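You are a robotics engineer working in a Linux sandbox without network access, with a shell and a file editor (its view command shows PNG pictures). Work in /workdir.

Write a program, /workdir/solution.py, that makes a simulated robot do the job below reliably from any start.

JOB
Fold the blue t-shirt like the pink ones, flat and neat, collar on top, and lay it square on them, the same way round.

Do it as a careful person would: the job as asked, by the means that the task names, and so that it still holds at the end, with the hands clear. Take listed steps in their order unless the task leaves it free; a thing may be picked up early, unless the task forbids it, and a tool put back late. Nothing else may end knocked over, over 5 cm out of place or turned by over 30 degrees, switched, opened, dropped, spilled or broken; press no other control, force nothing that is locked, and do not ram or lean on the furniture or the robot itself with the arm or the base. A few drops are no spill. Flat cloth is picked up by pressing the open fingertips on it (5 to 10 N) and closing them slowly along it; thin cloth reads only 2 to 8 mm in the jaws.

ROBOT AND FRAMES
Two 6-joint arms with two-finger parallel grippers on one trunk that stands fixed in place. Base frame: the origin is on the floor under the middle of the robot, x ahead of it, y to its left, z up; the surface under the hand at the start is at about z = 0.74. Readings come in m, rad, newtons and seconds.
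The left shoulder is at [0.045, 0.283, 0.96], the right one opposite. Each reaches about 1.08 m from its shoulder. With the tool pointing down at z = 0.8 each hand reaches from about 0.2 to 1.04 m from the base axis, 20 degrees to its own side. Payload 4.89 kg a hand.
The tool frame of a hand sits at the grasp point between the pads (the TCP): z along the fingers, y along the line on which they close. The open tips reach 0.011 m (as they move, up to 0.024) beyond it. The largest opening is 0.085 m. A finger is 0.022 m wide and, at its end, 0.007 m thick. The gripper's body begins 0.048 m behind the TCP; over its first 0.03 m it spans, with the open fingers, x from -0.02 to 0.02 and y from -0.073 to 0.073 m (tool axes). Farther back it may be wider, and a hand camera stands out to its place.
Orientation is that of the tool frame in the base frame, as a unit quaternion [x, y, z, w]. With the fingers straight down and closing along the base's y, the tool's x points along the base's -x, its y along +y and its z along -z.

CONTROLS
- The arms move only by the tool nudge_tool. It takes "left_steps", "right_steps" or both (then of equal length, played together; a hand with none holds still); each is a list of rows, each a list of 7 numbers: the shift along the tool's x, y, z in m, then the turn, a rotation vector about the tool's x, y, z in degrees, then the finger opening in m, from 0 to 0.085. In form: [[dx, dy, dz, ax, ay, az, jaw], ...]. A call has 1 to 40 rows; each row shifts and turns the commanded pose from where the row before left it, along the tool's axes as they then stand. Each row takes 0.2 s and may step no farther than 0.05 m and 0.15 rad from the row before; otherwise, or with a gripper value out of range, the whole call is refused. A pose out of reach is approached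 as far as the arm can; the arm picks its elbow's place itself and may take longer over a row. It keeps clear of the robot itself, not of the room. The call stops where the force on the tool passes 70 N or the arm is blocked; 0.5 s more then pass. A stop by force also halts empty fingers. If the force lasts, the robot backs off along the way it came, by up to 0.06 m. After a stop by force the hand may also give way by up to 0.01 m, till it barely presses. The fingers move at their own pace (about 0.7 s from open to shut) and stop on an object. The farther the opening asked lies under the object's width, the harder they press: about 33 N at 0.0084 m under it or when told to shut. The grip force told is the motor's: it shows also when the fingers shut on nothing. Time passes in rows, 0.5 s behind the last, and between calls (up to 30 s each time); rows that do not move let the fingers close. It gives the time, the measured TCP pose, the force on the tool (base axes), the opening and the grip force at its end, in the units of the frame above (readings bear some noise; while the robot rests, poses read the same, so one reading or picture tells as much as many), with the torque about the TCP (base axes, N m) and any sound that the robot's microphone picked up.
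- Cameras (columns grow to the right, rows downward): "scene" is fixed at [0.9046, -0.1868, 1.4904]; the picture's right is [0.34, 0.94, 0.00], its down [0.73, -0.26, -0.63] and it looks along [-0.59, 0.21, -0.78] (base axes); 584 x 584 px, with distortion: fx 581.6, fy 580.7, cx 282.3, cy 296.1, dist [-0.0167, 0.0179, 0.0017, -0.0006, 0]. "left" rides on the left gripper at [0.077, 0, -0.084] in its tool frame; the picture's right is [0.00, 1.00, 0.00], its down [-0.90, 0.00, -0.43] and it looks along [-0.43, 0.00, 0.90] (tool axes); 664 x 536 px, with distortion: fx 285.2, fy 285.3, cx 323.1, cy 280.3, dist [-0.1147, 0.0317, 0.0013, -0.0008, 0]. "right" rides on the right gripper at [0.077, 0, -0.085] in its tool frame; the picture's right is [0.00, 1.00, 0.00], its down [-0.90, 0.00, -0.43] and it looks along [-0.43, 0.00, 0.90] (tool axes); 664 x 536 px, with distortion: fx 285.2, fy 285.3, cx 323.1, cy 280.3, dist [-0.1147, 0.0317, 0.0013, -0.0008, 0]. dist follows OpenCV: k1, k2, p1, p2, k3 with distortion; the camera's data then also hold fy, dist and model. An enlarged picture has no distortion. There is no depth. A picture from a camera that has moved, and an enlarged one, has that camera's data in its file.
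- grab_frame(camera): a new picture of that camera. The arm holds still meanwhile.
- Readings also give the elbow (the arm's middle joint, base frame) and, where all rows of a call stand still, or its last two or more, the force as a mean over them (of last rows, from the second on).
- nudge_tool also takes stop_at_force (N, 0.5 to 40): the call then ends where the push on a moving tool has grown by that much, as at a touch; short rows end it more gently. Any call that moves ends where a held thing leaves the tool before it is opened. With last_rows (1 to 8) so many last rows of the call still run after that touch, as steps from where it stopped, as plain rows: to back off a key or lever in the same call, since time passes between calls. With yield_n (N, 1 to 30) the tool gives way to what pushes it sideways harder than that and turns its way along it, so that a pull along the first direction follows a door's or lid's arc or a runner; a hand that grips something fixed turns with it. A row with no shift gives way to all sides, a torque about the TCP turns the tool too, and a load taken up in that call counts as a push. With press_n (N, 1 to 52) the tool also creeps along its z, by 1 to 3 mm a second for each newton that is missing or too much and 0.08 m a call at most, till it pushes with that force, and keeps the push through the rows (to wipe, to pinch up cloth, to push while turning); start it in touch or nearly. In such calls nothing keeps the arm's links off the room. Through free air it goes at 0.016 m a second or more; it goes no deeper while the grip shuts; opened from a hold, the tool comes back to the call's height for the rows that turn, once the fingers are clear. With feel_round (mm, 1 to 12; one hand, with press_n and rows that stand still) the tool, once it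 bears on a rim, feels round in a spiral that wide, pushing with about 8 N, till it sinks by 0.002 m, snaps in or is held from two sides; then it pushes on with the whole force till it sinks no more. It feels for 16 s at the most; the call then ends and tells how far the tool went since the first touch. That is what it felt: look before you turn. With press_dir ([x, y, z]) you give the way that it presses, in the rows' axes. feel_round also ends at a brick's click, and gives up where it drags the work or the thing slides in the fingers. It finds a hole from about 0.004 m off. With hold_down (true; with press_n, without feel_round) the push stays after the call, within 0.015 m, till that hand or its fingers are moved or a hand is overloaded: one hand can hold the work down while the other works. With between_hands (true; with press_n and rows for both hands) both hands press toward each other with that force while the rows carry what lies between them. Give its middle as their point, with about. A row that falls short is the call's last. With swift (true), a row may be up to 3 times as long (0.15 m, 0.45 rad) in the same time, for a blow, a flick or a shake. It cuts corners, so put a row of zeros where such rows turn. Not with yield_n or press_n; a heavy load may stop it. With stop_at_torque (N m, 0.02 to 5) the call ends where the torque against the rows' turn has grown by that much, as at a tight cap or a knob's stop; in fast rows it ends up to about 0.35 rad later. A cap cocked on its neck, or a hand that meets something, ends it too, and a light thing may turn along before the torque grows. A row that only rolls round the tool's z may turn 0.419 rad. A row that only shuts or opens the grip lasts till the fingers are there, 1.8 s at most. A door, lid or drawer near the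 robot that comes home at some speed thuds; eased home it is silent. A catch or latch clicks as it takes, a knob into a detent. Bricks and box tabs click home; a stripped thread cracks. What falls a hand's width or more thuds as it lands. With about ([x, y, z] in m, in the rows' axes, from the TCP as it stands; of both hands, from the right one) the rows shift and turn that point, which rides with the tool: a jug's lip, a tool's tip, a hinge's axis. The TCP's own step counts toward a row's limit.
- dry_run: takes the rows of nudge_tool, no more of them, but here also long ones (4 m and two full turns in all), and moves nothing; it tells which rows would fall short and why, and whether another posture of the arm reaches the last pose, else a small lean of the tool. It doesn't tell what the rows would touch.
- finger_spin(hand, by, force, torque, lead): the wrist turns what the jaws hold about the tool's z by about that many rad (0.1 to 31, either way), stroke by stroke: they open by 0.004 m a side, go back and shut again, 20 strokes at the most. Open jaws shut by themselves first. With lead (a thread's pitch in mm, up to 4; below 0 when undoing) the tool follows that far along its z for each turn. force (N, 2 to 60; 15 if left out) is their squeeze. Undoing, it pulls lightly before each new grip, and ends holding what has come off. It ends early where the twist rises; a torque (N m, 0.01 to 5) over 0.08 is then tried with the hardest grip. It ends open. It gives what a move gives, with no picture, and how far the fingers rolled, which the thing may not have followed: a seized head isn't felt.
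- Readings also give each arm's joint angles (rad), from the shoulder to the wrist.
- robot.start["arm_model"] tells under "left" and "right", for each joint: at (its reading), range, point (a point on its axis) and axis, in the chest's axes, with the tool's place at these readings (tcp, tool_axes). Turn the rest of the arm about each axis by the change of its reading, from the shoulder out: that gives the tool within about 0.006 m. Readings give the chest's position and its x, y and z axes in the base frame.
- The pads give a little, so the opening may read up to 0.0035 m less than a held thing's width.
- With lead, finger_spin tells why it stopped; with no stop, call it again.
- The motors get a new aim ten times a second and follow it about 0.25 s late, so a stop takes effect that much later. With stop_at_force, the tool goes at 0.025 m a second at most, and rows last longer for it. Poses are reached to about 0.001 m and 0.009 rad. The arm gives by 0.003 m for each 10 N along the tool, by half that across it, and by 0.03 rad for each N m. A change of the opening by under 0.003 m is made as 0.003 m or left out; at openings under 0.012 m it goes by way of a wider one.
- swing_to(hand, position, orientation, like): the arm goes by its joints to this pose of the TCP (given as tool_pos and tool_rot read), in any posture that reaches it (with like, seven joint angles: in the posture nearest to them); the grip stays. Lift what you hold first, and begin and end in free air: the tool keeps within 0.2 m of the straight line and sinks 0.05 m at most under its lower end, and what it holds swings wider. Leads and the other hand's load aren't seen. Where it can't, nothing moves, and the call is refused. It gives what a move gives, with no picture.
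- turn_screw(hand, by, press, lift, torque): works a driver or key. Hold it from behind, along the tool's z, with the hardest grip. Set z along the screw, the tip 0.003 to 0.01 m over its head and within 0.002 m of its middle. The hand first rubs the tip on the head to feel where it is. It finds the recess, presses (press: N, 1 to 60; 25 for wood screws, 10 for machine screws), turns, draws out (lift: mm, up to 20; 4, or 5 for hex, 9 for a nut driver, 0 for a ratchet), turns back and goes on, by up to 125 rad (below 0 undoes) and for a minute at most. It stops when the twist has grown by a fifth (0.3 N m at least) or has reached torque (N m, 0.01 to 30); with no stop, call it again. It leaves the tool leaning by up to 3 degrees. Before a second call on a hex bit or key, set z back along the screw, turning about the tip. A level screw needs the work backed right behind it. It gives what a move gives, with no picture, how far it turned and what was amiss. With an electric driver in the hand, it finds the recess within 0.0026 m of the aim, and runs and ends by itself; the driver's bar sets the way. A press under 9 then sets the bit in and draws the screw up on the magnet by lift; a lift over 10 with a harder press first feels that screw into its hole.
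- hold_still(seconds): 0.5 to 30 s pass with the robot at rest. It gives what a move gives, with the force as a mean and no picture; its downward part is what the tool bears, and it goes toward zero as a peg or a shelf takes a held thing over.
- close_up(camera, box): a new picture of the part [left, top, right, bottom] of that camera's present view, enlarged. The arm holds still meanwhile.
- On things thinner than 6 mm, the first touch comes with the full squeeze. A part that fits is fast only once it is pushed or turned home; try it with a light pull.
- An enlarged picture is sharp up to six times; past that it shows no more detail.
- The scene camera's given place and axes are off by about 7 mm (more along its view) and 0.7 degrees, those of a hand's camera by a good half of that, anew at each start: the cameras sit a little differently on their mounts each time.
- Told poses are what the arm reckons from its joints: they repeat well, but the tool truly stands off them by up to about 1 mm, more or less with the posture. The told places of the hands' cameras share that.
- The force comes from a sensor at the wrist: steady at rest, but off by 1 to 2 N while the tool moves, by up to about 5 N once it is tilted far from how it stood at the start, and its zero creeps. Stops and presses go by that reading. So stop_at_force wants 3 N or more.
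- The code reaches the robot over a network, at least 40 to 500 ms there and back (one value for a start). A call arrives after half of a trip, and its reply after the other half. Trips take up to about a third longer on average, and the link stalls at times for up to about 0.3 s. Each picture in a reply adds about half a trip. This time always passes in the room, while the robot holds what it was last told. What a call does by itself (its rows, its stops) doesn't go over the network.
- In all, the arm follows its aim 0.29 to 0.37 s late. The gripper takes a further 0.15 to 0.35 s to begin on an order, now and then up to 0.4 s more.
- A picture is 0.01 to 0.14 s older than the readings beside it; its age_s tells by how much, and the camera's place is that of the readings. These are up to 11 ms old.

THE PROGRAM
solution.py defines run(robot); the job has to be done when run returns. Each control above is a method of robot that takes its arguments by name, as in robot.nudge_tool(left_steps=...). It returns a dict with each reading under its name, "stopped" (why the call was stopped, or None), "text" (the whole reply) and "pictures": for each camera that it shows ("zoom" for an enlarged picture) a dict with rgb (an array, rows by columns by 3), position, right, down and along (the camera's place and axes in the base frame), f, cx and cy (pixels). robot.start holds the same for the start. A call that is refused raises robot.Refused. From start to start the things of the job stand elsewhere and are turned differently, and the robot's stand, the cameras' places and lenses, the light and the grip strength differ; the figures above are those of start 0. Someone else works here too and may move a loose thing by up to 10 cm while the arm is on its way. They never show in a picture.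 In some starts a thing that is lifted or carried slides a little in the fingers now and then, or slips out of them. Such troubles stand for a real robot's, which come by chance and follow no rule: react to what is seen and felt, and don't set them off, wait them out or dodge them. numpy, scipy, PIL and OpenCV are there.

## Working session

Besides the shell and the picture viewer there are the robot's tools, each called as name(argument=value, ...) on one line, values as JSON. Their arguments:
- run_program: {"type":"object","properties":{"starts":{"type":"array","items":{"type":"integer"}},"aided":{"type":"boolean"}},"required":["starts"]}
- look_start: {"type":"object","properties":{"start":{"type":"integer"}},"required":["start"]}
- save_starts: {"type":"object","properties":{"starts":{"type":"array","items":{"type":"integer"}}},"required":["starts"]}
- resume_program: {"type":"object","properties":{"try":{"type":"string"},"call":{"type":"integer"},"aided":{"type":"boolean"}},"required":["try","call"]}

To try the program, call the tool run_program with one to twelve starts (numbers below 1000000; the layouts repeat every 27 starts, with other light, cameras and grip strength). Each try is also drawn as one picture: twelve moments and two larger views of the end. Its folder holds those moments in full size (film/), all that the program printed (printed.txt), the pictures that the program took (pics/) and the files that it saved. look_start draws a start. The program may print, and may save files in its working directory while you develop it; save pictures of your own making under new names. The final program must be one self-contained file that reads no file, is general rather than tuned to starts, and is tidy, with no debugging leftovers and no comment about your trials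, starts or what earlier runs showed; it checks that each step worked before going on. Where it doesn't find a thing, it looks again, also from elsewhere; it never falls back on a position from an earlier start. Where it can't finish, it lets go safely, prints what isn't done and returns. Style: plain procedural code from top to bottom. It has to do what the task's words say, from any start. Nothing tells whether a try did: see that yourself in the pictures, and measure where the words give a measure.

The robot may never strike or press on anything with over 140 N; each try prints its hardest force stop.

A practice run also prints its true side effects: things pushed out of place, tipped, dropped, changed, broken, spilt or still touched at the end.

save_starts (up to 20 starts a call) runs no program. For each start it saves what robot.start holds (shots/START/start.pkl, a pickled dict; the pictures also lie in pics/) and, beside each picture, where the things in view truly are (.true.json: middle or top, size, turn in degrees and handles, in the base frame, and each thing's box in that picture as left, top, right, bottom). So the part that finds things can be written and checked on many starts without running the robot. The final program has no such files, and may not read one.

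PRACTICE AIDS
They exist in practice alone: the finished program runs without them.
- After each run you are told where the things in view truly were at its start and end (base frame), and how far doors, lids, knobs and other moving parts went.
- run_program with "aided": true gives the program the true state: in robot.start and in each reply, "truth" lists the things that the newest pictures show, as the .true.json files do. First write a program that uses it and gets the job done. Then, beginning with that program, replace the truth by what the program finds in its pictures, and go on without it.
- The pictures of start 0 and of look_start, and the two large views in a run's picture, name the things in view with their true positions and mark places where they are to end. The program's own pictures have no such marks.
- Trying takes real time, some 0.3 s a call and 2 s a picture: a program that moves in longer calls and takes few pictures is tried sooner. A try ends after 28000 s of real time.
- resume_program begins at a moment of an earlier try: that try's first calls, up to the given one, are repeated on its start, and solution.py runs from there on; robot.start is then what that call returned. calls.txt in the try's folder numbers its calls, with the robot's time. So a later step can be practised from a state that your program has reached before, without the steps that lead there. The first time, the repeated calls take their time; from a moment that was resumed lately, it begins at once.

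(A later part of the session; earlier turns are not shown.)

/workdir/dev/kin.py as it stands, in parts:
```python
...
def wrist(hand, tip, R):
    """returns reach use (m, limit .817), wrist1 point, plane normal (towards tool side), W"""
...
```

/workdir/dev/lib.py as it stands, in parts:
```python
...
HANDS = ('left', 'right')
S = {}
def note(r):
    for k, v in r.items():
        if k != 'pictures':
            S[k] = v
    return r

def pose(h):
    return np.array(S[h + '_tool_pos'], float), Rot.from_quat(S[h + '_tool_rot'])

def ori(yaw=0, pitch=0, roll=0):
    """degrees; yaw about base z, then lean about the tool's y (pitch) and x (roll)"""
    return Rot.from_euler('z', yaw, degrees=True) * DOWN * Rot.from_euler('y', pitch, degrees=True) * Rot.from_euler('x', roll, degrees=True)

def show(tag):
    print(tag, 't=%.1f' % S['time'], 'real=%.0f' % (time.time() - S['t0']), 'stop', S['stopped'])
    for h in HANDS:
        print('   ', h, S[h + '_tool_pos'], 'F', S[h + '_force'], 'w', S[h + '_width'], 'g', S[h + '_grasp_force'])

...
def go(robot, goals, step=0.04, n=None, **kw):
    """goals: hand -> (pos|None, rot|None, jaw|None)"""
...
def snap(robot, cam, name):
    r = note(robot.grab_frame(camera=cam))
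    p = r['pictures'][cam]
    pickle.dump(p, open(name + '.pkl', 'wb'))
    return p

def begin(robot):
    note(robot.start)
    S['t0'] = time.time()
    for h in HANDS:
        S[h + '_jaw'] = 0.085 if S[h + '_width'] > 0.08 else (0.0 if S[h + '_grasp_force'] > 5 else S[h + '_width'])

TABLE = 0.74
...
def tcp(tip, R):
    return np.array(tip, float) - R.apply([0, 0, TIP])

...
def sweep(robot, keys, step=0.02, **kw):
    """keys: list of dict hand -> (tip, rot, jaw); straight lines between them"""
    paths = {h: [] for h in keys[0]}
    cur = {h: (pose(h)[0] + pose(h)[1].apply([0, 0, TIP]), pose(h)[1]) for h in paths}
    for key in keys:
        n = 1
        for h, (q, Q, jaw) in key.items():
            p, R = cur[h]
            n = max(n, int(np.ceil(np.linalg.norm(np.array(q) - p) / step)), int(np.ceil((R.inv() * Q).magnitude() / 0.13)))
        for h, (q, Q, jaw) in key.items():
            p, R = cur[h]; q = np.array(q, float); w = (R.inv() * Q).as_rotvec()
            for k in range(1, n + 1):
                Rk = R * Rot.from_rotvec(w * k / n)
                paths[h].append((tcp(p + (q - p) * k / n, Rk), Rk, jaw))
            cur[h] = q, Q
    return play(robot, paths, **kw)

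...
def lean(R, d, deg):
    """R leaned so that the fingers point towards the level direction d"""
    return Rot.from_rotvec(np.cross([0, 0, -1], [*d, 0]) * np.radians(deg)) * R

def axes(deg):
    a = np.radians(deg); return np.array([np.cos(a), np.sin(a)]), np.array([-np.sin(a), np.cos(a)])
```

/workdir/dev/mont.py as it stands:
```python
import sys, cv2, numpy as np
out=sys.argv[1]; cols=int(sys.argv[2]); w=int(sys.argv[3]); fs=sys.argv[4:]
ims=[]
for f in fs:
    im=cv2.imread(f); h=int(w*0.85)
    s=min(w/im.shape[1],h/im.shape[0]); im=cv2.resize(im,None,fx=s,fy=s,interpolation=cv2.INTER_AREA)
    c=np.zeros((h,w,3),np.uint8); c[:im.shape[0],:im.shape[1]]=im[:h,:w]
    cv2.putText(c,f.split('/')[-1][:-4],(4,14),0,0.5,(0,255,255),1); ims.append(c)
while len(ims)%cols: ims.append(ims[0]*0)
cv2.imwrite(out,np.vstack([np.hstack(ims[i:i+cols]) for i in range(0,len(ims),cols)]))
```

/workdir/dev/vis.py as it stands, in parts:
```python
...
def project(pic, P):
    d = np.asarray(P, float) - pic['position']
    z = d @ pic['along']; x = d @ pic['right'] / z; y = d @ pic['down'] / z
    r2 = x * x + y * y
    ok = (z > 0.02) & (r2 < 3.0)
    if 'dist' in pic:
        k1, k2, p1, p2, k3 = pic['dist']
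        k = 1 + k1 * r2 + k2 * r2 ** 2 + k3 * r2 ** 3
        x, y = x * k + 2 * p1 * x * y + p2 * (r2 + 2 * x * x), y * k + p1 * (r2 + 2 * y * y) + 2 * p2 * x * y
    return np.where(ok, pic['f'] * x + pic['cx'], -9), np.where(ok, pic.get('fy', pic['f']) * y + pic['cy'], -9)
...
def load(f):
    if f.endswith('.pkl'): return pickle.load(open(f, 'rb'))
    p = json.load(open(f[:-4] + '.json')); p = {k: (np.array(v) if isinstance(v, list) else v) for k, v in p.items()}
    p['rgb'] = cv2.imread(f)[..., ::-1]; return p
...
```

View /workdir/dev/m.png

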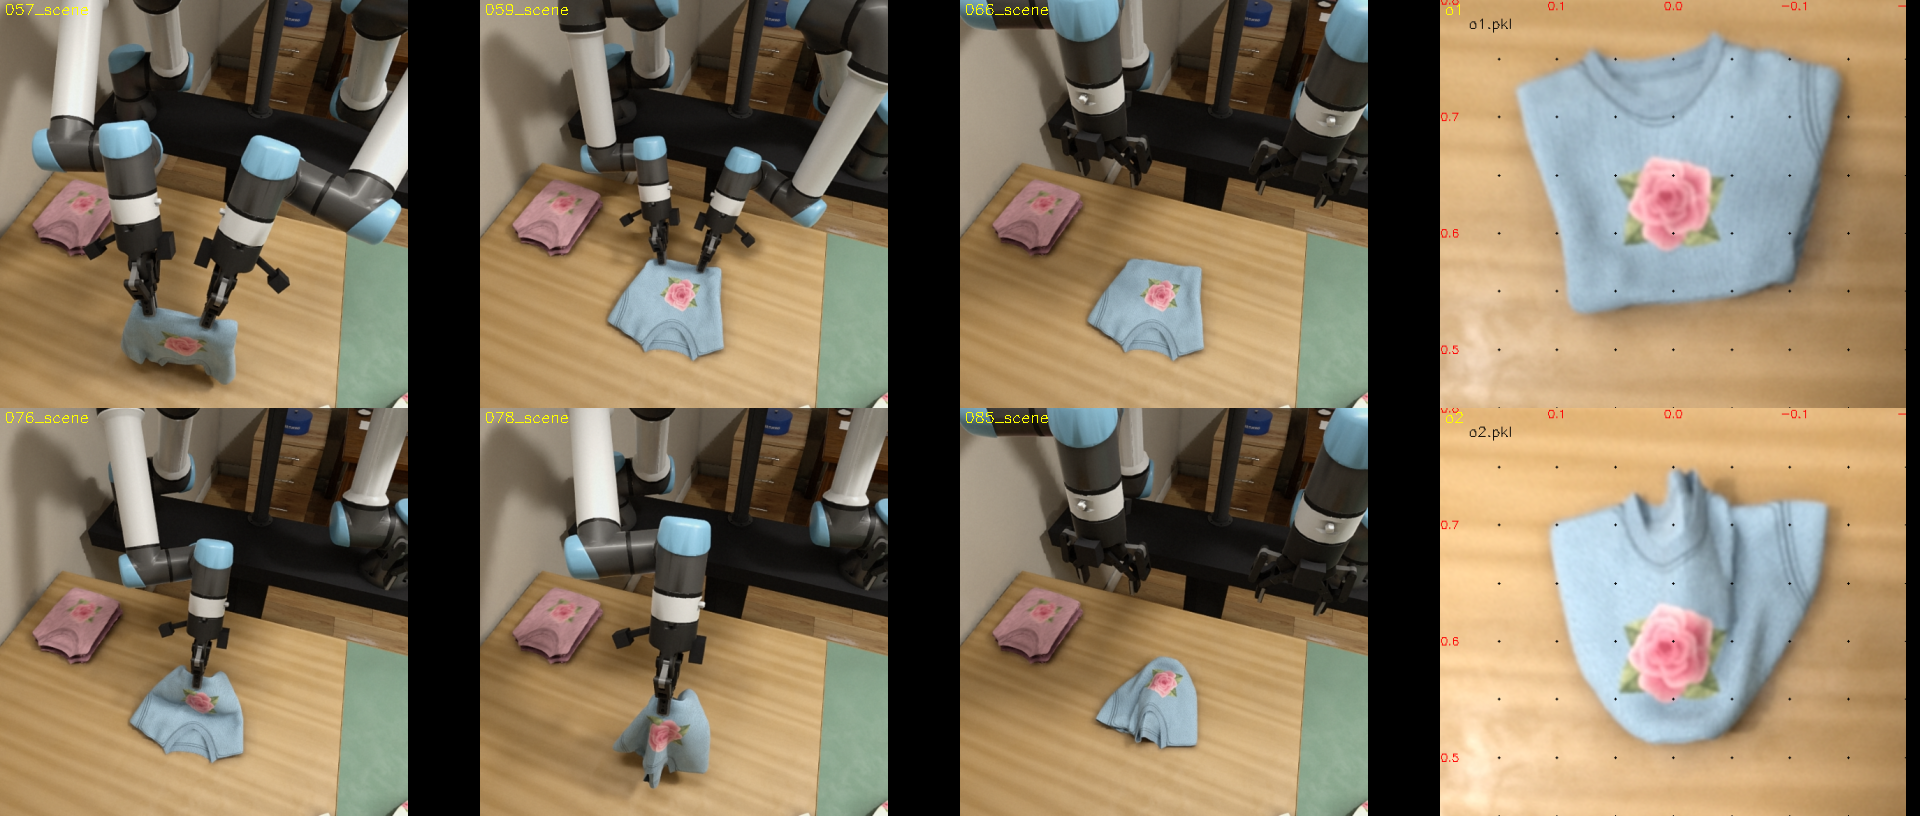

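```bash
cd /workdir
cat > dev/col.py <<'E'
import sys; sys.path.insert(0,'dev')
from vis import *
def samp(pic,P):
    u,v=project(pic,np.array(P)); H,W=pic['rgb'].shape[:2]
    ok=(u>3)&(v>3)&(u<W-4)&(v<300)
    if ok.sum()<3: return None
    im=cv2.blur(pic['rgb'].astype(np.float32),(3,3))
    return np.log(np.median(im[v[ok].astype(int),u[ok].astype(int)],0)+4)
f=lambda c: np.array([c[2]-c[0], c[1]-(c[0]+c[2])/2, c.mean()])
D={k:[] for k in ('table','blue','pink','green','wall')}
for s in range(27):
    d=pickle.load(open(f'shots/{s}/start.pkl','rb'))
    T=json.load(open(f'shots/{s}/pics/000_right.true.json'))['things']
    b=[t for t in T if 'blue' in t['name']][0]; p=[t for t in T if 'pink' in t['name']][0]
    g=np.random.default_rng(0).uniform(-1,1,(200,3))*[1,1,0]
    for c in ('left','right'):
        pic=d['pictures'][c]; bc=np.array(b['centre'])
        t=samp(pic,bc+[-0.1,0.22*(1 if c=='left' else -1),0]+g*[0.06,0.02,0])
        if t is None: continue
        t=f(t); D['table'].append(t)
        for k,P in (('blue',bc+[-0.05,0,0]+g*0.08),('pink',np.array(p['centre'])+[0.03,0.06,0.01]+g*0.02),('green',[0.55,0.45,0.74]+g*0.05),('wall',[0.6,-0.75,0.74]+g*0.03)):
            x=samp(pic,P)
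            if x is not None: D[k].append(f(x)-t)
np.set_printoptions(precision=2,suppress=True)
for k,v in D.items(): v=np.array(v); print(k,len(v),'min',v.min(0),'med',np.median(v,0),'max',v.max(0))
E
python3 dev/col.py
```

```text
table 54 min [-0.87 -0.    4.26] med [-0.6   0.08  4.84] max [-0.35  0.12  5.19]
blue 54 min [ 0.68 -0.08 -0.28] med [ 0.81 -0.04  0.03] max [1.   0.02 0.73]
pink 27 min [ 0.21 -0.29 -0.06] med [ 0.31 -0.24  0.09] max [ 0.45 -0.19  0.34]
green 27 min [ 0.5   0.06 -0.18] med [ 0.6   0.08 -0.02] max [0.64 0.12 0.03]
wall 24 min [ 0.23 -0.09 -0.12] med [ 0.36 -0.06  0.09] max [ 0.57 -0.02  0.59]
```

```bash
cd /workdir && cat > dev/per.py <<'E'

RES = 0.002
X0, X1, Y0, Y1 = 0.1, 1.1, -0.8, 0.6
GX, GY = np.meshgrid(np.arange(X0, X1, RES), np.arange(Y0, Y1, RES), indexing='ij')
GRID = np.stack([GX, GY], -1)

def project(pic, P):
    d = np.asarray(P, float) - pic['position']
    z = d @ pic['along']; x = d @ pic['right'] / z; y = d @ pic['down'] / z
    r2 = x * x + y * y
    ok = (z > 0.02) & (r2 < 3.0)
    k1, k2, p1, p2, k3 = pic.get('dist', np.zeros(5))
    k = 1 + k1 * r2 + k2 * r2 ** 2 + k3 * r2 ** 3
    x, y = x * k + 2 * p1 * x * y + p2 * (r2 + 2 * x * x), y * k + p1 * (r2 + 2 * y * y) + 2 * p2 * x * y
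    return np.where(ok, pic['f'] * x + pic['cx'], -9), np.where(ok, pic.get('fy', pic['f']) * y + pic['cy'], -9)

def tints(pic, z):
    col, row = project(pic, np.dstack([GX, GY, GX * 0 + z]))
    rgb = cv2.remap(cv2.GaussianBlur(pic['rgb'].astype(np.float32), (0, 0), 0.7), col.astype(np.float32), row.astype(np.float32), cv2.INTER_LINEAR)
    L = np.log(rgb + 4)
    b = L[..., 2] - L[..., 0]; g = L[..., 1] - (L[..., 0] + L[..., 2]) / 2
    seen = rgb.max(-1) > 35
    wood = seen & (b < np.percentile(b[seen], 35))
    return b - np.median(b[wood]), g - np.median(g[wood]), seen

def biggest(mask):
    mask = cv2.morphologyEx(mask.astype(np.uint8), cv2.MORPH_OPEN, np.ones((3, 3), np.uint8))
    cs, _ = cv2.findContours(mask, cv2.RETR_EXTERNAL, cv2.CHAIN_APPROX_NONE)
    out = np.zeros_like(mask)
    if cs:
        cv2.drawContours(out, [max(cs, key=cv2.contourArea)], -1, 1, -1)
    return out > 0

def blue_mask(pic, z):
    b, g, seen = tints(pic, z)
    gs = cv2.blur(g, (5, 5))
    core = biggest(seen & (cv2.blur(b, (5, 5)) > 0.62) & (gs < 0.03) & (gs > -0.16))
    near = cv2.dilate(core.astype(np.uint8), np.ones((7, 7), np.uint8)) > 0
    return biggest(core | near & seen & (b > 0.5 * np.median(b[core])))

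def pink_mask(pic, z):
    b, g, seen = tints(pic, z)
    return biggest(seen & (g < -0.13) & (b < 0.65))

def edge(P, along, across, lo, hi):
    """outermost points of P in the direction across, in bins along"""
    a, c = P @ along, P @ across
    bins = np.arange(lo, hi, 0.006)
    return np.array([[t + 0.003, c[(a >= t) & (a < t + 0.006)].max(initial=-9)] for t in bins])

def flat_shirt(mask):
    P = GRID[mask]; c = P.mean(0); Q = (P - c)[::7]
    def score(deg):
        u, v = axes(deg); M = c + Q - 2 * np.outer(Q @ v, v)
        i = np.clip(np.round((M - [X0, Y0]) / RES).astype(int), 0, np.array(mask.shape) - 1)
        return mask[i[:, 0], i[:, 1]].mean()
    yaw = max(np.arange(-90, 90, 0.5), key=score)
    u, v = axes(yaw)
    wide = np.abs(Q @ v) > 0.8 * np.abs(Q @ v).max()
    if (Q[wide] @ u).mean() < 0:
        yaw += 180; u, v = -u, -v
    u0 = np.percentile(P @ u, 0.3)
    L, R = (np.polyfit(*edge(P, u, s * v, u0 + 0.03, u0 + 0.2).T, 1) for s in (1, -1))
    yaw += np.degrees(L[0] - R[0]) / 2
    u, v = axes(yaw); u0 = np.percentile(P @ u, 0.3)
    L, R = (np.median(edge(P, u, s * v, u0 + 0.03, u0 + 0.2)[:, 1]) for s in (1, -1))
    mid = (L - R) / 2
    u0 = -np.median(edge(P, v, -u, mid - 0.1, mid + 0.1)[:, 1])
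    hem = u0 * u + mid * v
    UV = (P - hem) @ np.array([u, v]).T
    tips = [UV[np.argmax(s * UV[:, 1])] for s in (1, -1)]
    return dict(hem=hem, yaw=yaw, half=(L + R) / 2, length=UV[:, 0].max(), tips=np.array(tips), sym=score(yaw), area=len(P) * RES ** 2, UV=UV)

def box(mask, yaw0):
    (cx, cy), (w, h), a = cv2.minAreaRect((GRID[mask] * 1000).astype(np.float32))
    yaw = (a - yaw0 + 45) % 90 - 45 + yaw0
    u, v = axes(yaw); P = GRID[mask]
    return dict(c=np.array([cx, cy]) / 1000, yaw=yaw, length=np.ptp(P @ u), width=np.ptp(P @ v), fill=mask.sum() * RES ** 2 / (w * h / 1e6))
E
cat > dev/t1.py <<'E'
exec(open('dev/lib.py').read()); exec(open('dev/per.py').read())
np.set_printoptions(precision=3,suppress=True)
for f in ('l0','r0'):
    pic=pickle.load(open(f'runs/004_start4/{f}.pkl','rb')); t=time.time()
    d=flat_shirt(blue_mask(pic,0.744)); d.pop('UV'); print(d, time.time()-t)
    print(box(pink_mask(pic,0.778),0))
for s in (0,14,19,23,3):
    pic=pickle.load(open(f'shots/{s}/start.pkl','rb'))['pictures']['right']
    d=flat_shirt(blue_mask(pic,0.744)); d.pop('UV'); print(s,d); print(box(pink_mask(pic,0.778),0))
E
python3 dev/t1.py
```

```text
{'hem': array([ 0.372, -0.038]), 'yaw': np.float64(8.649097470328869), 'half': np.float64(0.16565782131609297), 'length': np.float64(0.44719674005186333), 'tips': array([[ 0.333,  0.257],
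       [ 0.337, -0.258]]), 'sym': np.float64(0.9957761351636748), 'area': 0.159072} 0.36257290840148926
{'c': array([ 0.506, -0.382]), 'yaw': -5.5529632568359375, 'length': np.float64(0.21816579316307544), 'width': np.float64(0.20185383464464193), 'fill': np.float64(0.8519992466881776)}
{'hem': array([ 0.372, -0.041]), 'yaw': np.float64(7.937788696724375), 'half': np.float64(0.16712397506934687), 'length': np.float64(0.44985073051995517), 'tips': array([[ 0.337,  0.261],
       [ 0.339, -0.259]]), 'sym': np.float64(0.9954970557672325), 'area': 0.161664} 0.2411036491394043
{'c': array([ 0.502, -0.4  ]), 'yaw': -4.9697418212890625, 'length': np.float64(0.21986596524143148), 'width': np.float64(0.1870333435663638), 'fill': np.float64(0.9346761790753136)}
0 {'hem': array([ 0.374, -0.085]), 'yaw': np.float64(10.429673679032643), 'half': np.float64(0.16438694840940085), 'length': np.float64(0.4415710308499946), 'tips': array([[ 0.33 ,  0.258],
       [ 0.331, -0.255]]), 'sym': np.float64(0.9291220154164317), 'area': 0.14892}
{'c': array([ 0.571, -0.387]), 'yaw': -21.124725341796875, 'length': np.float64(0.21356837622903235), 'width': np.float64(0.17875804150767766), 'fill': np.float64(0.9358498514148492)}
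14 {'hem': array([ 0.415, -0.065]), 'yaw': np.float64(8.668831928550128), 'half': np.float64(0.16490596873990543), 'length': np.float64(0.4446862127216274), 'tips': array([[ 0.332,  0.257],
       [ 0.337, -0.255]]), 'sym': np.float64(0.9674561910263817), 'area': 0.145404}
{'c': array([ 0.52 , -0.411]), 'yaw': 12.094757080078125, 'length': np.float64(0.21441810079913037), 'width': np.float64(0.19095084286613873), 'fill': np.float64(0.9344627122268949)}
19 {'hem': array([ 0.407, -0.122]), 'yaw': np.float64(7.469099821681434), 'half': np.float64(0.16647506449997115), 'length': np.float64(0.4481748073765871), 'tips': array([[ 0.332,  0.259],
       [ 0.339, -0.258]]), 'sym': np.float64(0.9796026959914863), 'area': 0.157856}
{'c': array([ 0.537, -0.474]), 'yaw': -9.039482116699219, 'length': np.float64(0.21641475669232318), 'width': np.float64(0.18979497952514718), 'fill': np.float64(0.9334274317990569)}
23 {'hem': array([ 0.44 , -0.065]), 'yaw': np.float64(7.95669895502633), 'half': np.float64(0.16766992656194685), 'length': np.float64(0.4532397449711938), 'tips': array([[ 0.338,  0.263],
       [ 0.341, -0.26 ]]), 'sym': np.float64(0.9818892045454546), 'area': 0.15768}
{'c': array([ 0.622, -0.429]), 'yaw': -4.9697418212890625, 'length': np.float64(0.21778685663540343), 'width': np.float64(0.1898054901363454), 'fill': np.float64(0.934462375734268)}
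3 {'hem': array([ 0.423, -0.122]), 'yaw': np.float64(12.583374578007358), 'half': np.float64(0.16651832617701948), 'length': np.float64(0.44794135775897), 'tips': array([[ 0.336,  0.261],
       [ 0.337, -0.258]]), 'sym': np.float64(0.9819819819819819), 'area': 0.158488}
{'c': array([ 0.546, -0.439]), 'yaw': -13.172554016113281, 'length': np.float64(0.21649024458984623), 'width': np.float64(0.18744533300809896), 'fill': np.float64(0.9292242449850084)}
```

```bash
cd /workdir && cat >> dev/lib.py <<'E'

def look(robot, name, x=0.5, y=0.0, z=1.25):
    go(robot, {h: (pose(h)[0] + [0, 0, max(0, 0.88 - pose(h)[0][2])], None, None) for h in HANDS}, step=0.048)
    go(robot, {'left': ([0.45, 0.33, 1.1], ori(), 0.085), 'right': ([x, y - 0.05, z], ori(), 0.085)}, step=0.048)
    return snap(robot, 'right', name)

def grip(robot, spots, opening=0.03, force=7, top=0.004, steps=2):
    """spots: hand -> (xy, rot)"""
    sweep(robot, [{h: ([*p, TABLE + 0.12], R, opening) for h, (p, R) in spots.items()},
                  {h: ([*p, TABLE + 0.02], R, opening) for h, (p, R) in spots.items()}], step=0.04) 
    sweep(robot, [{h: ([*p, TABLE + top], R, opening) for h, (p, R) in spots.items()}], step=0.01)
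    note(robot.nudge_tool(**{h + '_steps': [[0, 0, 0, 0, 0, 0, opening]] * 3 for h in spots}, press_n=force))
    show('pressed')
    note(robot.nudge_tool(**{h + '_steps': [[0, 0, 0, 0, 0, 0, float(j)] for j in np.linspace(opening, 0.0, steps + 1)[1:]] for h in spots}, press_n=force))
    for h in spots: S[h + '_jaw'] = 0
    show('shut')
E
sed -i 's/(R.inv() \* Q).magnitude() \/ 0.13/(R.inv() * Q).magnitude() \/ 0.13), int(np.ceil(np.linalg.norm(tcp(q, Q) - tcp(p, R)) \/ 0.045)/' dev/lib.py && grep -n "0.045" dev/lib.py
cat > dev/e5.py <<'E'
SG = {'left': 1, 'right': -1}
def measure(pic):
    d = flat_shirt(blue_mask(pic, 0.744)); print({k: np.round(v, 3) for k, v in d.items() if k != 'UV'}); return d

def flip(robot):
    d = measure(look(robot, 'a0'))
    hem, yaw = d['hem'], d['yaw']; u, v = axes(yaw)
    grip(robot, {h: (hem + u * 0.022 + v * s * 0.14, ori(yaw - 90 * s)) for h, s in SG.items()})
    def key(x, y, z, a, half, jaw=0):
        u, v = axes(a)
        return {h: ([*(np.array([x, y]) + v * s * half), TABLE + z], ori(a - 90 * s), jaw) for h, s in SG.items()}
    x, y = hem + u * 0.022; y1 = 0.03
    sweep(robot, [key(x + 0.02, y, 0.03, yaw, 0.142), key(x + 0.12, y1, 0.3, yaw / 2, 0.143), key(x - 0.02, y1, 0.47, 0, 0.143)], step=0.03)
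    show('top'); snap(robot, 'scene', 's')
    sweep(robot, [key(x - 0.01, y1, 0.44, 0, 0.143), key(x + 0.06, y1, 0.38, 0, 0.143), key(x + 0.41, y1, 0.04, 0, 0.143), key(x + 0.44, y1, 0.012, 0, 0.142)], step=0.025)
    show('down'); snap(robot, 'scene', 's')
    sweep(robot, [key(x + 0.44, y1, 0.012, 0, 0.142, 0.025), key(x + 0.455, y1, 0.04, 0, 0.142, 0.025)])

def side(robot, d, s, V=0.0945):
    hem, yaw = d['hem'], d['yaw']; u, v = axes(yaw); v = -v * s; a = yaw - 180
    far, near = ('left', 'right') if s > 0 else ('right', 'left')
    U = {far: 0.025, near: 0.325}; W = {far: d['half'] - 0.022, near: 0.222}
    grip(robot, {h: (hem + u * U[h] + v * W[h], ori(a)) for h in U})
    def key(f, jaw=0, dv=0, dz=0):
        k = {}
        for h in U:
            r = W[h] - V - 0.012
            vv = V + r * np.cos(f * np.pi) + 0.012 * (1 - f) + dv
            k[h] = ([*(hem + u * (U[h] + (0.003 if h == near else -0.003)) + v * vv), TABLE + 0.85 * r * np.sin(f * np.pi) + 0.005 + 0.011 * f + dz], lean(ori(a), v, 35 * f), jaw)
        return k
    sweep(robot, [key(f) for f in np.linspace(0, 0.5, 7)[1:]])
    show('top'); snap(robot, 'scene', 's')
    sweep(robot, [key(f) for f in np.linspace(0.5, 1, 7)[1:]])
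    show('down'); snap(robot, 'scene', 's')
    sweep(robot, [key(1, 0.022), key(1, 0.022, -0.025, 0.035)])

def half(robot, d, b):
    hem, yaw = d['hem'], d['yaw']; u, v = axes(yaw); a = yaw - 180; v = -v
    mid = (b['c'] - hem) @ v
    U = d['length'] - 0.05; F = 0.213
    grip(robot, {h: (hem + u * U + v * (mid + s * 0.072), ori(a - 90 * s)) for h, s in SG.items()}, opening=0.035, top=0.007)
    r = U - F - 0.013
    def key(f, jaw=0, du=0, dz=0):
        uu = F + r * np.cos(f * np.pi) + 0.013 * (1 - f) + 0.01 * f + du
        return {h: ([*(hem + u * uu + v * (mid + s * 0.074)), TABLE + 0.8 * r * np.sin(f * np.pi) + 0.008 + 0.016 * f + dz], ori(a - 90 * s), jaw) for h, s in SG.items()}
    sweep(robot, [key(f) for f in np.linspace(0, 0.5, 8)[1:]], step=0.025)
    show('top'); snap(robot, 'scene', 's')
    sweep(robot, [key(f) for f in np.linspace(0.5, 1, 8)[1:]], step=0.025)
    show('down'); snap(robot, 'scene', 's')
    sweep(robot, [key(1, 0.028), key(1, 0.028, -0.025, 0.035)])

def run(robot):
    begin(robot)
    flip(robot)
    d = measure(look(robot, 'a1'))
    side(robot, d, 1)
    look(robot, 'a2')
    side(robot, d, -1)
    b = box(blue_mask(look(robot, 'a3'), 0.747), 0); print(b)
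    half(robot, d, b)
    b = box(blue_mask(look(robot, 'a4', 0.62, 0.03, 1.1), 0.752), 0); print(b)
    snap(robot, 'scene', 's')
    show('end')
E
cat dev/lib.py dev/per.py dev/e5.py > solution.py; python3 -c "import solution"
```

```text
106:            n = max(n, int(np.ceil(np.linalg.norm(np.array(q) - p) / step)), int(np.ceil((R.inv() * Q).magnitude() / 0.13), int(np.ceil(np.linalg.norm(tcp(q, Q) - tcp(p, R)) / 0.045))))
```

run_program(starts=[4])

```text
start 4: the program crashed; ended at 5 s after 3 calls; force stops 0; side effects: none; picture: runs/008_start4/film.png
truly, at the start (base frame, m): blue t-shirt middle [0.6, -0.007, 0.742], its own corners (two of the hem, then the upper outer ends) [[0.347, 0.125, 0.742], [0.394, -0.204, 0.742], [0.749, -0.24, 0.743], [0.678, 0.259, 0.743]], the middle of its top edge [0.801, 0.022, 0.742], 100% lying open; folded pink t-shirt middle [0.504, -0.403, 0.771], turned -95.0 degrees; floral cloth middle [0.844, 0.425, 0.766], its own corners [[0.887, 0.381, 0.74], [0.797, 0.287, 0.758], [0.712, 0.505, 0.74], [0.859, 0.607, 0.74]], 29% lying open; folded pink t-shirt middle [0.514, -0.405, 0.75], turned -97.0 degrees
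truly, at the end (base frame, m): blue t-shirt middle [0.6, -0.007, 0.742], its own corners (two of the hem, then the upper outer ends) [[0.347, 0.125, 0.742], [0.394, -0.204, 0.742], [0.749, -0.24, 0.743], [0.678, 0.259, 0.743]], the middle of its top edge [0.801, 0.022, 0.742], 100% lying open
{'hem': array([ 0.371, -0.039]), 'yaw': np.float64(7.763), 'half': np.float64(0.167), 'length': np.float64(0.448), 'tips': array([[ 0.333,  0.259],
       [ 0.339, -0.259]]), 'sym': np.float64(0.996), 'area': np.float64(0.161)}
Traceback (most recent call last):
  File "solution.py", line 273, in run
    flip(robot)
    ~~~~^^^^^^^
  File "solution.py", line 227, in flip
    grip(robot, {h: (hem + u * 0.022 + v * s * 0.14, ori(yaw - 90 * s)) for h, s in SG.items()})
    ~~~~^^^^^^^^^^^^^^^^^^^^^^^^^^^^^^^^^^^^^^^^^^^^^^^^^^^^^^^^^^^^^^^^^^^^^^^^^^^^^^^^^^^^^^^^
  File "solution.py", line 134, in grip
    sweep(robot, [{h: ([*p, TABLE + 0.12], R, opening) for h, (p, R) in spots.items()},
    ~~~~~^^^^^^^^^^^^^^^^^^^^^^^^^^^^^^^^^^^^^^^^^^^^^^^^^^^^^^^^^^^^^^^^^^^^^^^^^^^^^^
  File "solution.py", line 106, in sweep
    n = max(n, int(np.ceil(np.linalg.norm(np.array(q) - p) / step)), int(np.ceil((R.inv() * Q).magnitude() / 0.13), int(np.ceil(np.linalg.norm(tcp(q, Q) - tcp(p, R)) / 0.045))))
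                                                                     ~~~^^^^^^^^^^^^^^^^^^^^^^^^^^^^^^^^^^^^^^^^^^^^^^^^^^^^^^^^^^^^^^^^^^^^^^^^^^^^^^^^^^^^^^^^^^^^^^^^^^^^^^^^
TypeError: int() can't convert non-string with explicit base
```

```bash
cd /workdir && python3 - <<'E'
s=open('dev/lib.py').read()
s=s.replace("int(np.ceil((R.inv() * Q).magnitude() / 0.13), int(np.ceil(np.linalg.norm(tcp(q, Q) - tcp(p, R)) / 0.045))))","int(np.ceil((R.inv() * Q).magnitude() / 0.13)), int(np.ceil(np.linalg.norm(tcp(q, Q) - tcp(p, R)) / 0.045)))")
open('dev/lib.py','w').write(s)
E
cat > dev/mock.py <<'E'
import sys, os, pickle, numpy as np, runpy
sys.path.insert(0,'/workdir/dev')
from kin import wrist
from scipy.spatial.transform import Rotation as Rot
class Mock:
    class Refused(Exception): pass
    def __init__(s, pics, start=4):
        s.start=pickle.load(open(f'/workdir/shots/{start}/start.pkl','rb')); s.st={k:v for k,v in s.start.items()}
        s.pics=[pickle.load(open(p,'rb')) for p in pics]; s.n=0; s.calls=0
    def nudge_tool(s, **kw):
        s.calls+=1
        for h in ('left','right'):
            rows=kw.get(h+'_steps')
            if not rows: continue
            assert 1<=len(rows)<=40
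            p=np.array(s.st[h+'_tool_pos']); R=Rot.from_quat(s.st[h+'_tool_rot']); worst=0; wy=9
            for r in rows:
                assert np.linalg.norm(r[:3])<=0.05 and np.radians(np.linalg.norm(r[3:6]))<=0.15 and 0<=r[6]<=0.085,(h,r)
                p=p+R.apply(r[:3]); R=R*Rot.from_rotvec(r[3:6],degrees=True)
                reach,W1,n,W=wrist(h,p+R.apply([0,0,0.0245]),R); worst=max(worst,reach); wy=min(wy,(W1-0.02*n)[1]-0.04)
            if worst>0.79 or wy<-0.56: print('  !! call',s.calls,h,'reach %.3f wrist y %.3f'%(worst,wy))
            s.st[h+'_tool_pos']=list(np.round(p,4)); s.st[h+'_tool_rot']=list(R.as_quat()); s.st[h+'_width']=max(rows[-1][6],0.006); n=len(rows)
        s.st['time']+=0.2*n+0.6
        return dict(s.st)
    def grab_frame(s,camera):
        if camera!='scene': p=s.pics[min(s.n,len(s.pics)-1)]; s.n+=1
        else: p=s.start['pictures']['scene']
        return dict(s.st,pictures={camera:p})
if __name__=='__main__':
    m=Mock([os.path.abspath(p) for p in sys.argv[1:]]); os.makedirs('/tmp/mk',exist_ok=True); os.chdir('/tmp/mk')
    runpy.run_path('/workdir/solution.py')['run'](m); print('mock time',m.st['time'],m.calls)
E
python3 - <<'E'
import pickle, numpy as np
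p=pickle.load(open('/workdir/runs/004_start4/r0.pkl','rb'))
M=np.array([-1,-1,1.]); p['position']=np.array([1.18,0.02,0])+M*p['position']
for k in ('right','down','along'): p[k]=M*p[k]
pickle.dump(p,open('/workdir/dev/flipped.pkl','wb'))
E
cat dev/lib.py dev/per.py dev/e5.py > solution.py; python3 dev/mock.py runs/004_start4/r0.pkl dev/flipped.pkl | grep -v "^    " | cut -c1-200
```

```text
{'hem': array([ 0.372, -0.041]), 'yaw': np.float64(7.938), 'half': np.float64(0.167), 'length': np.float64(0.45), 'tips': array([[ 0.337,  0.261],
pressed t=9.4 real=0 stop None
shut t=10.4 real=0 stop None
top t=15.0 real=0 stop None
down t=21.2 real=0 stop None
{'hem': array([0.808, 0.06 ]), 'yaw': np.float64(187.894), 'half': np.float64(0.167), 'length': np.float64(0.45), 'tips': array([[ 0.337,  0.261],
pressed t=32.2 real=1 stop None
shut t=33.2 real=1 stop None
top t=36.2 real=1 stop None
down t=39.2 real=1 stop None
  !! call 19 left reach 0.797 wrist y 0.069
pressed t=50.6 real=1 stop None
shut t=51.6 real=1 stop None
top t=54.6 real=1 stop None
  !! call 26 right reach 0.810 wrist y -0.166
down t=57.6 real=1 stop None
  !! call 27 right reach 0.826 wrist y -0.062
  !! call 28 right reach 0.835 wrist y -0.037
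  !! call 29 right reach 0.809 wrist y -0.266
{'c': array([0.586263  , 0.03045741]), 'yaw': 7.980113983154297, 'length': np.float64(0.44782659084904175), 'width': np.float64(0.5156123534619584), 'fill': np.float64(0.6926486951654452)}
pressed t=68.8 real=1 stop None
shut t=69.8 real=1 stop None
top t=73.2 real=1 stop None
down t=76.6 real=1 stop None
{'c': array([0.58780811, 0.03251315]), 'yaw': 7.969610214233398, 'length': np.float64(0.44296005648237735), 'width': np.float64(0.5113728643029212), 'fill': np.float64(0.6932082302276902)}
end t=82.2 real=1 stop None
mock time 82.20000000000003 38
```

```bash
cd /workdir && sed -i 's/y1 = 0.03/y1 = 0.0/; s/lean(ori(a), v, 35 \* f)/lean(ori(a), v, 20 * f)/' dev/e5.py && cat dev/lib.py dev/per.py dev/e5.py > solution.py
```

```text
(no output)
```

run_program(starts=[4], aided=true)

```text
start 4: the program ran to its end; ended at 104 s after 52 calls; force stops 0; side effects: none; picture: runs/009_start4/film.png
truly, at the start (base frame, m): blue t-shirt middle [0.6, -0.007, 0.742], its own corners (two of the hem, then the upper outer ends) [[0.347, 0.125, 0.742], [0.394, -0.204, 0.742], [0.749, -0.24, 0.743], [0.678, 0.259, 0.743]], the middle of its top edge [0.801, 0.022, 0.742], 100% lying open; folded pink t-shirt middle [0.504, -0.403, 0.771], turned -95.0 degrees; floral cloth middle [0.844, 0.425, 0.766], its own corners [[0.887, 0.381, 0.74], [0.797, 0.287, 0.758], [0.712, 0.505, 0.74], [0.859, 0.607, 0.74]], 29% lying open; folded pink t-shirt middle [0.514, -0.405, 0.75], turned -97.0 degrees
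truly, at the end (base frame, m): blue t-shirt middle [0.711, 0.006, 0.754], its own corners (two of the hem, then the upper outer ends) [[0.818, 0.119, 0.756], [0.843, -0.047, 0.752], [0.733, -0.01, 0.75], [0.567, 0.103, 0.756]], the middle of its top edge [0.763, -0.013, 0.756], 38% lying open
76] F [-0.5, 0.0, 6.0] w 0.03 g 0.1
    right [0.5331, 0.2188, 0.7658] F [-0.5, -0.1, 7.2] w 0.03 g 0.8
shut t=44.9 real=532 stop None
    left [0.8331, 0.1399, 0.768] F [-1.0, -1.0, 7.9] w 0.0028 g 34.0
    right [0.5336, 0.2187, 0.7662] F [-0.1, -1.1, 5.7] w 0.0 g 26.1
top t=48.0 real=585 stop None
    left [0.8357, 0.0936, 0.8021] F [0.0, -0.4, -0.5] w 0.0024 g 33.9
    right [0.5288, 0.0921, 0.8692] F [0.2, 0.7, 0.7] w 0.0 g 26.8
down t=51.3 real=642 stop None
    left [0.8352, 0.0466, 0.7795] F [-0.1, -1.4, 1.3] w 0.0024 g 34.1
    right [0.5302, -0.0322, 0.7791] F [0.1, 0.8, 1.2] w 0.0 g 26.0
pressed t=66.3 real=709 stop None
    left [0.533, -0.2251, 0.766] F [-0.4, 0.0, 4.6] w 0.0304 g 0.6
    right [0.8332, -0.1468, 0.7675] F [0.2, 0.2, 5.3] w 0.03 g 0.9
shut t=68.7 real=748 stop None
    left [0.5332, -0.2251, 0.7664] F [-1.3, 1.1, 7.9] w 0.002 g 34.0
    right [0.8335, -0.1456, 0.7676] F [0.4, 1.4, 6.9] w 0.002 g 33.7
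top t=71.8 real=785 stop None
    left [0.531, -0.0997, 0.8699] F [0.1, 0.1, -0.1] w 0.002 g 34.0
    right [0.8361, -0.0998, 0.8014] F [0.4, -0.2, -0.7] w 0.002 g 34.0
down t=75.2 real=837 stop None
    left [0.5306, 0.0262, 0.7784] F [0.0, -0.1, 1.2] w 0.002 g 33.7
    right [0.8355, -0.052, 0.7793] F [0.1, -0.8, -0.6] w 0.002 g 33.6
{'c': array([0.66055347, 0.0571935 ]), 'yaw': -0.49391937255859375, 'length': np.float64(0.4369665268167981), 'width': np.float64(0.3199363874620531), 'fill': np.float64(0.7211368223293231)}
pressed t=87.8 real=907 stop None
    left [0.4822, 0.1292, 0.7659] F [0.3, -0.3, 0.4] w 0.0348 g 0.4
    right [0.4828, -0.0152, 0.7659] F [-0.5, -0.4, 5.3] w 0.0356 g 0.4
shut t=90.4 real=939 stop None
    left [0.4826, 0.129, 0.7658] F [-0.2, -1.5, 7.2] w 0.0 g 27.1
    right [0.4824, -0.0145, 0.7669] F [-0.1, 0.3, 7.0] w 0.002 g 29.0
top t=93.9 real=978 stop None
    left [0.6336, 0.1309, 0.8962] F [-0.4, 0.3, 0.0] w 0.0 g 26.2
    right [0.6337, -0.0163, 0.8965] F [-0.6, 0.1, 0.0] w 0.002 g 29.0
down t=97.7 real=1007 stop None
    left [0.7848, 0.1301, 0.789] F [-0.6, -0.2, 0.2] w 0.0 g 26.8
    right [0.7855, -0.0167, 0.7892] F [0.2, 0.3, 0.3] w 0.002 g 29.8
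{'c': array([0.70497247, 0.01367889]), 'yaw': -0.6820602416992188, 'length': np.float64(0.311835046526895), 'width': np.float64(0.236887976470672), 'fill': np.float64(0.7346422361061202)}
end t=103.9 real=1028 stop None
    left [0.4501, 0.3308, 1.0997] F [0.2, -0.1, -0.2] w 0.0852 g 0.1
    right [0.6197, -0.019, 1.1] F [0.7, 0.1, -0.4] w 0.0852 g 0.0
```

```bash
cd /workdir; R=runs/009_start4; head -16 $R/printed.txt | cut -c1-250; for o in a1 a2 a3 a4; do python3 dev/vis.py 0.745 0.35 0.92 -0.33 0.33 0.0013 1 $R/$o.pkl; cp dev/m.png dev/$o.png; done; P=($(ls $R/pics/*scene.png)); python3 dev/mont.py dev/m.png 3 560 ${P[1]} ${P[2]} dev/a1.png ${P[3]} dev/a2.png ${P[5]} dev/a3.png ${P[7]} dev/a4.png; cat $R/calls.txt | tr '\n' ';' | sed 's/nudge_tool/n/g; s/grab_frame/G/g'
```

```text
{'hem': array([ 0.371, -0.04 ]), 'yaw': np.float64(7.79), 'half': np.float64(0.167), 'length': np.float64(0.448), 'tips': array([[ 0.335,  0.259],
       [ 0.339, -0.258]]), 'sym': np.float64(0.997), 'area': np.float64(0.161)}
pressed t=11.4 real=25 stop None
    left [0.3742, 0.1022, 0.7657] F [-0.4, 0.9, 8.6] w 0.0308 g 0.9
    right [0.4123, -0.1755, 0.7658] F [-1.0, -0.6, 8.1] w 0.03 g 0.4
shut t=18.6 real=84 stop None
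    left [0.3751, 0.1018, 0.7665] F [-0.5, 0.0, 6.6] w 0.0036 g 34.1
    right [0.4126, -0.175, 0.7666] F [-0.6, -0.7, 4.4] w 0.0036 g 33.9
top t=23.3 real=212 stop None
    left [0.3725, 0.1421, 1.2311] F [0.3, -0.8, -1.0] w 0.0036 g 33.2
    right [0.3719, -0.1425, 1.2321] F [0.6, 0.6, -0.6] w 0.0036 g 33.2
down t=30.0 real=407 stop None
    left [0.8327, 0.1412, 0.7771] F [-0.6, -0.3, 0.4] w 0.0036 g 33.7
    right [0.8337, -0.1391, 0.7761] F [0.0, -0.1, 0.3] w 0.0036 g 33.5
{'hem': array([ 0.858, -0.003]), 'yaw': np.float64(180.069), 'half': np.float64(0.165), 'length': np.float64(0.426), 'tips': array([[ 0.318,  0.245],
       [ 0.338, -0.207]]), 'sym': np.float64(0.956), 'area': np.float64(0.145)}
1 1.6 s n;2 4.4 s n;3 4.5 s G;4 9.0 s n;5 10.1 s n;6 11.4 s n;7 18.6 s n;8 23.3 s n;9 23.6 s G;10 30.0 s n;11 30.1 s G;12 31.5 s n;13 32.7 s n;14 35.8 s n;15 35.9 s G;16 40.0 s n;17 41.2 s n;18 42.5 s n;19 44.9 s n;20 48.0 s n;21 48.1 s G;22 51.3 s n;23 51.4 s G;24 53.0 s n;25 54.3 s n;26 58.5 s n;27 58.6 s G;28 63.9 s n;29 65.0 s n;30 66.3 s n;31 68.7 s n;32 71.8 s n;33 71.9 s G;34 75.2 s n;35 75.3 s G;36 76.9 s n;37 78.0 s n;38 81.1 s n;39 81.2 s G;40 85.3 s n;41 86.4 s n;42 87.8 s n;43 90.4 s n;44 93.9 s n;45 94.0 s G;46 97.7 s n;47 97.8 s G;48 99.3 s n;49 100.5 s n;50 103.9 s n;51 104.0 s G;52 104.2 s G;
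```

View /workdir/dev/m.png

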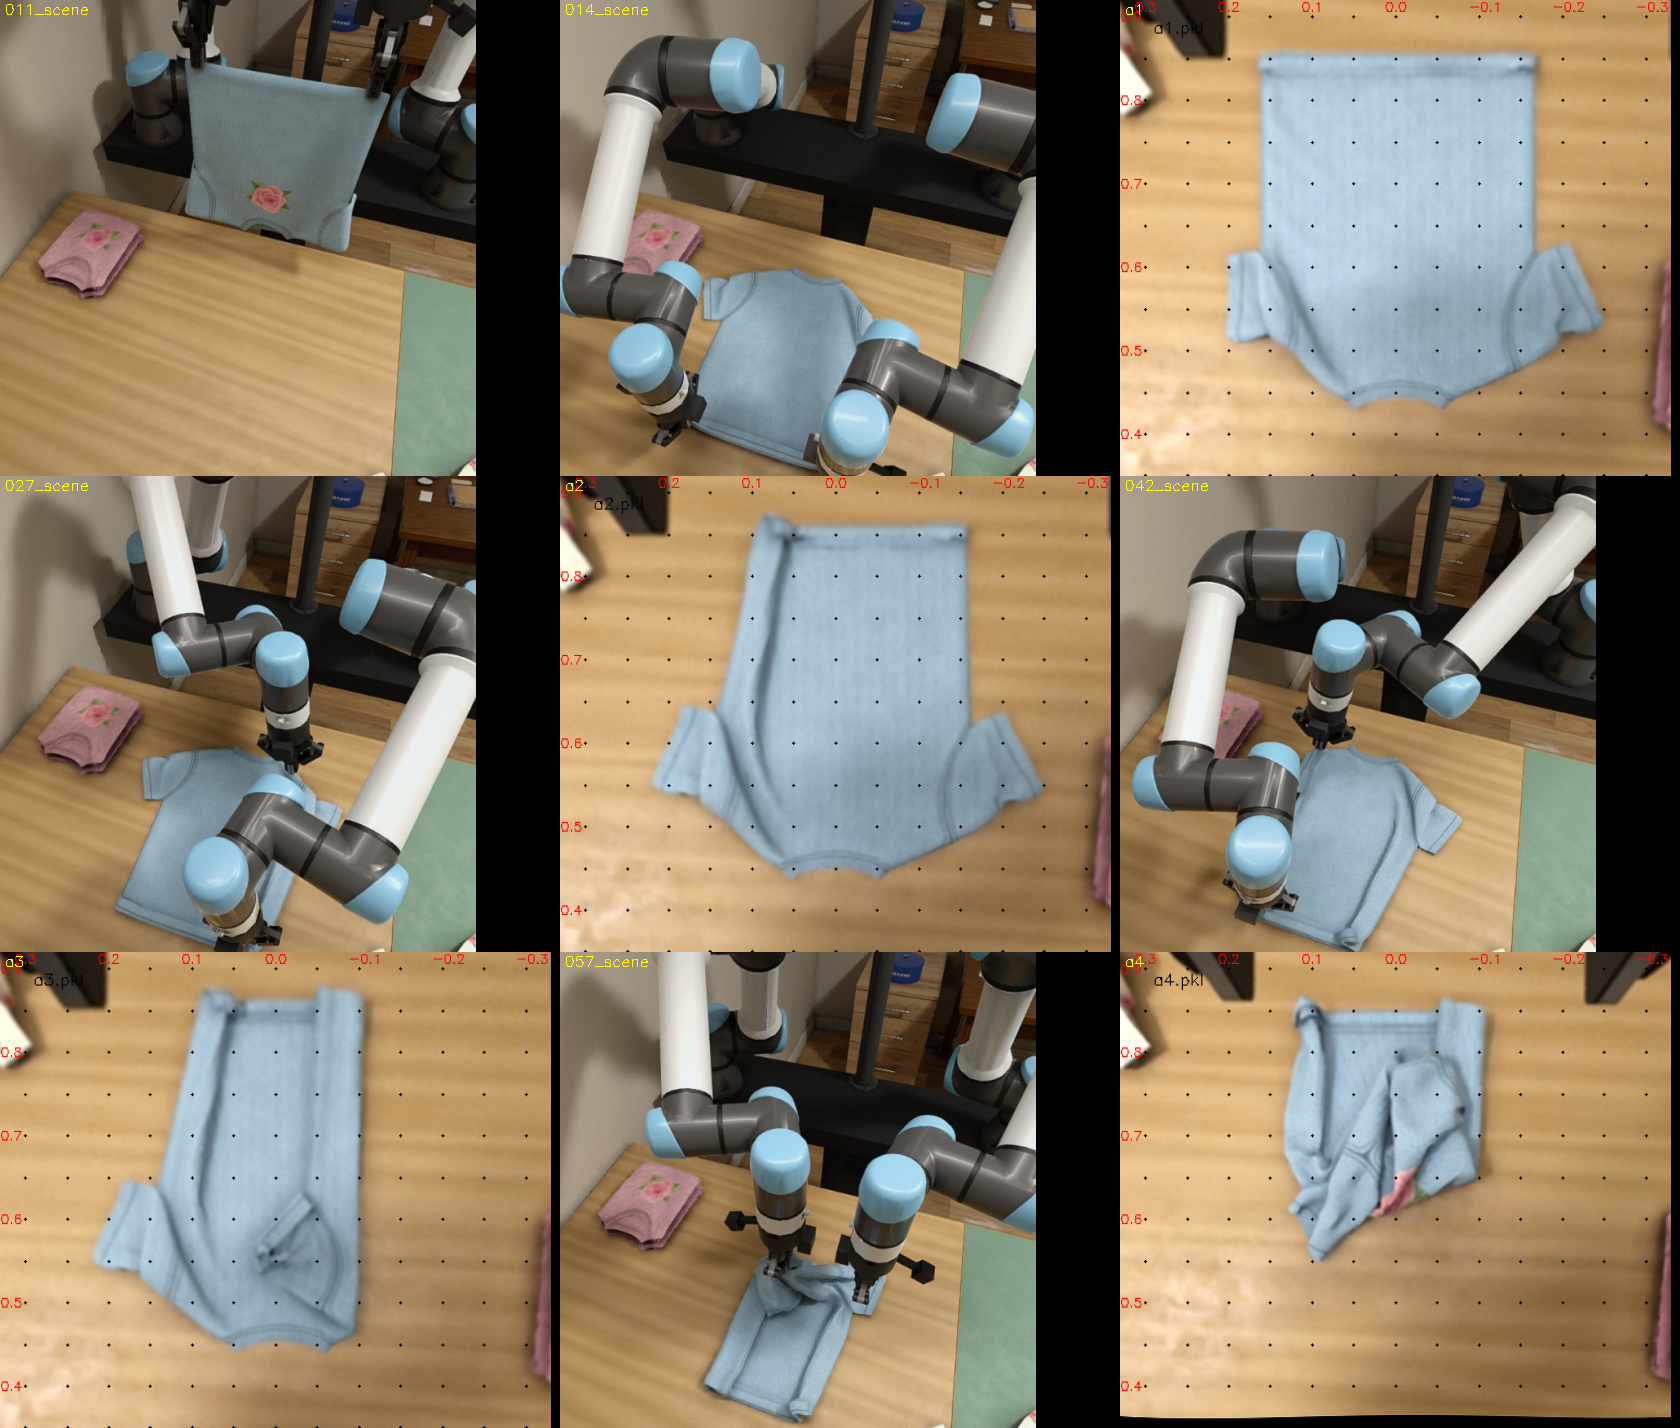

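```bash
cd /workdir
cat > dev/e6.py <<'E'
SG = {'left': 1, 'right': -1}
def run(robot):
    begin(robot)
    hem = np.array([0.373, -0.0325]); yaw = 6.7; u, v = axes(yaw)
    U = 0.412; H = 0.076
    go(robot, {h: ([*(hem + u * U + v * s * 0.13), 0.95], ori(yaw), 0.034) for h, s in SG.items()}, step=0.048)
    grip(robot, {h: (hem + u * U + v * s * H, ori(yaw)) for h, s in SG.items()}, opening=0.034, top=0.007)
    snap(robot, 'left', 's')
    def key(uu, z, l, half=H - 0.008, jaw=0, r=8):
        return {h: ([*(hem + u * uu + v * s * half), TABLE + z], lean(lean(ori(yaw), -v * s, r), u, l), jaw) for h, s in SG.items()}
    A = 0.30
    sweep(robot, [key(U - 0.01, 0.02, 0), key(A + 0.02, 0.2, 30), key(A + 0.01, 0.44, 35)], step=0.03)
    show('top'); snap(robot, 'scene', 's'); snap(robot, 'left', 's')
    sweep(robot, [key(A, 0.415, 35), key(A - 0.06, 0.365, 35), key(A - 0.215, 0.21, 35)], step=0.025)
    show('mid'); snap(robot, 'scene', 's'); snap(robot, 'left', 's')
    sweep(robot, [key(A - 0.19, 0.19, 30), key(A - 0.05, 0.06, 15), key(A - 0.015, 0.018, 5)], step=0.025)
    show('down'); snap(robot, 'scene', 's'); snap(robot, 'left', 's')
    sweep(robot, [key(A - 0.015, 0.012, 0, H), key(A - 0.015, 0.012, 0, H, 0.034), key(A - 0.015, 0.05, 0, H + 0.005, 0.034)])
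    go(robot, {h: (pose(h)[0] + [0, 0.05 * s, 0.08], None, None) for h, s in SG.items()})
    b = box(blue_mask(look(robot, 'a4', 0.52, 0.03, 1.1), 0.752), 0); print(b)
    snap(robot, 'scene', 's')
    show('end')
E
cat dev/lib.py dev/per.py dev/e6.py > solution.py; python3 dev/mock.py runs/004_start4/r0.pkl | grep -v "^    " | cut -c1-200
```

```text
pressed t=6.0 real=0 stop None
shut t=7.0 real=0 stop None
top t=11.2 real=0 stop None
mid t=14.8 real=0 stop None
down t=18.0 real=0 stop None
{'c': array([ 0.59219543, -0.01249719]), 'yaw': 7.9617509841918945, 'length': np.float64(0.4429336543529905), 'width': np.float64(0.5113724302228345), 'fill': np.float64(0.69293251510331)}
end t=23.6 real=0 stop None
mock time 23.599999999999998 12
```

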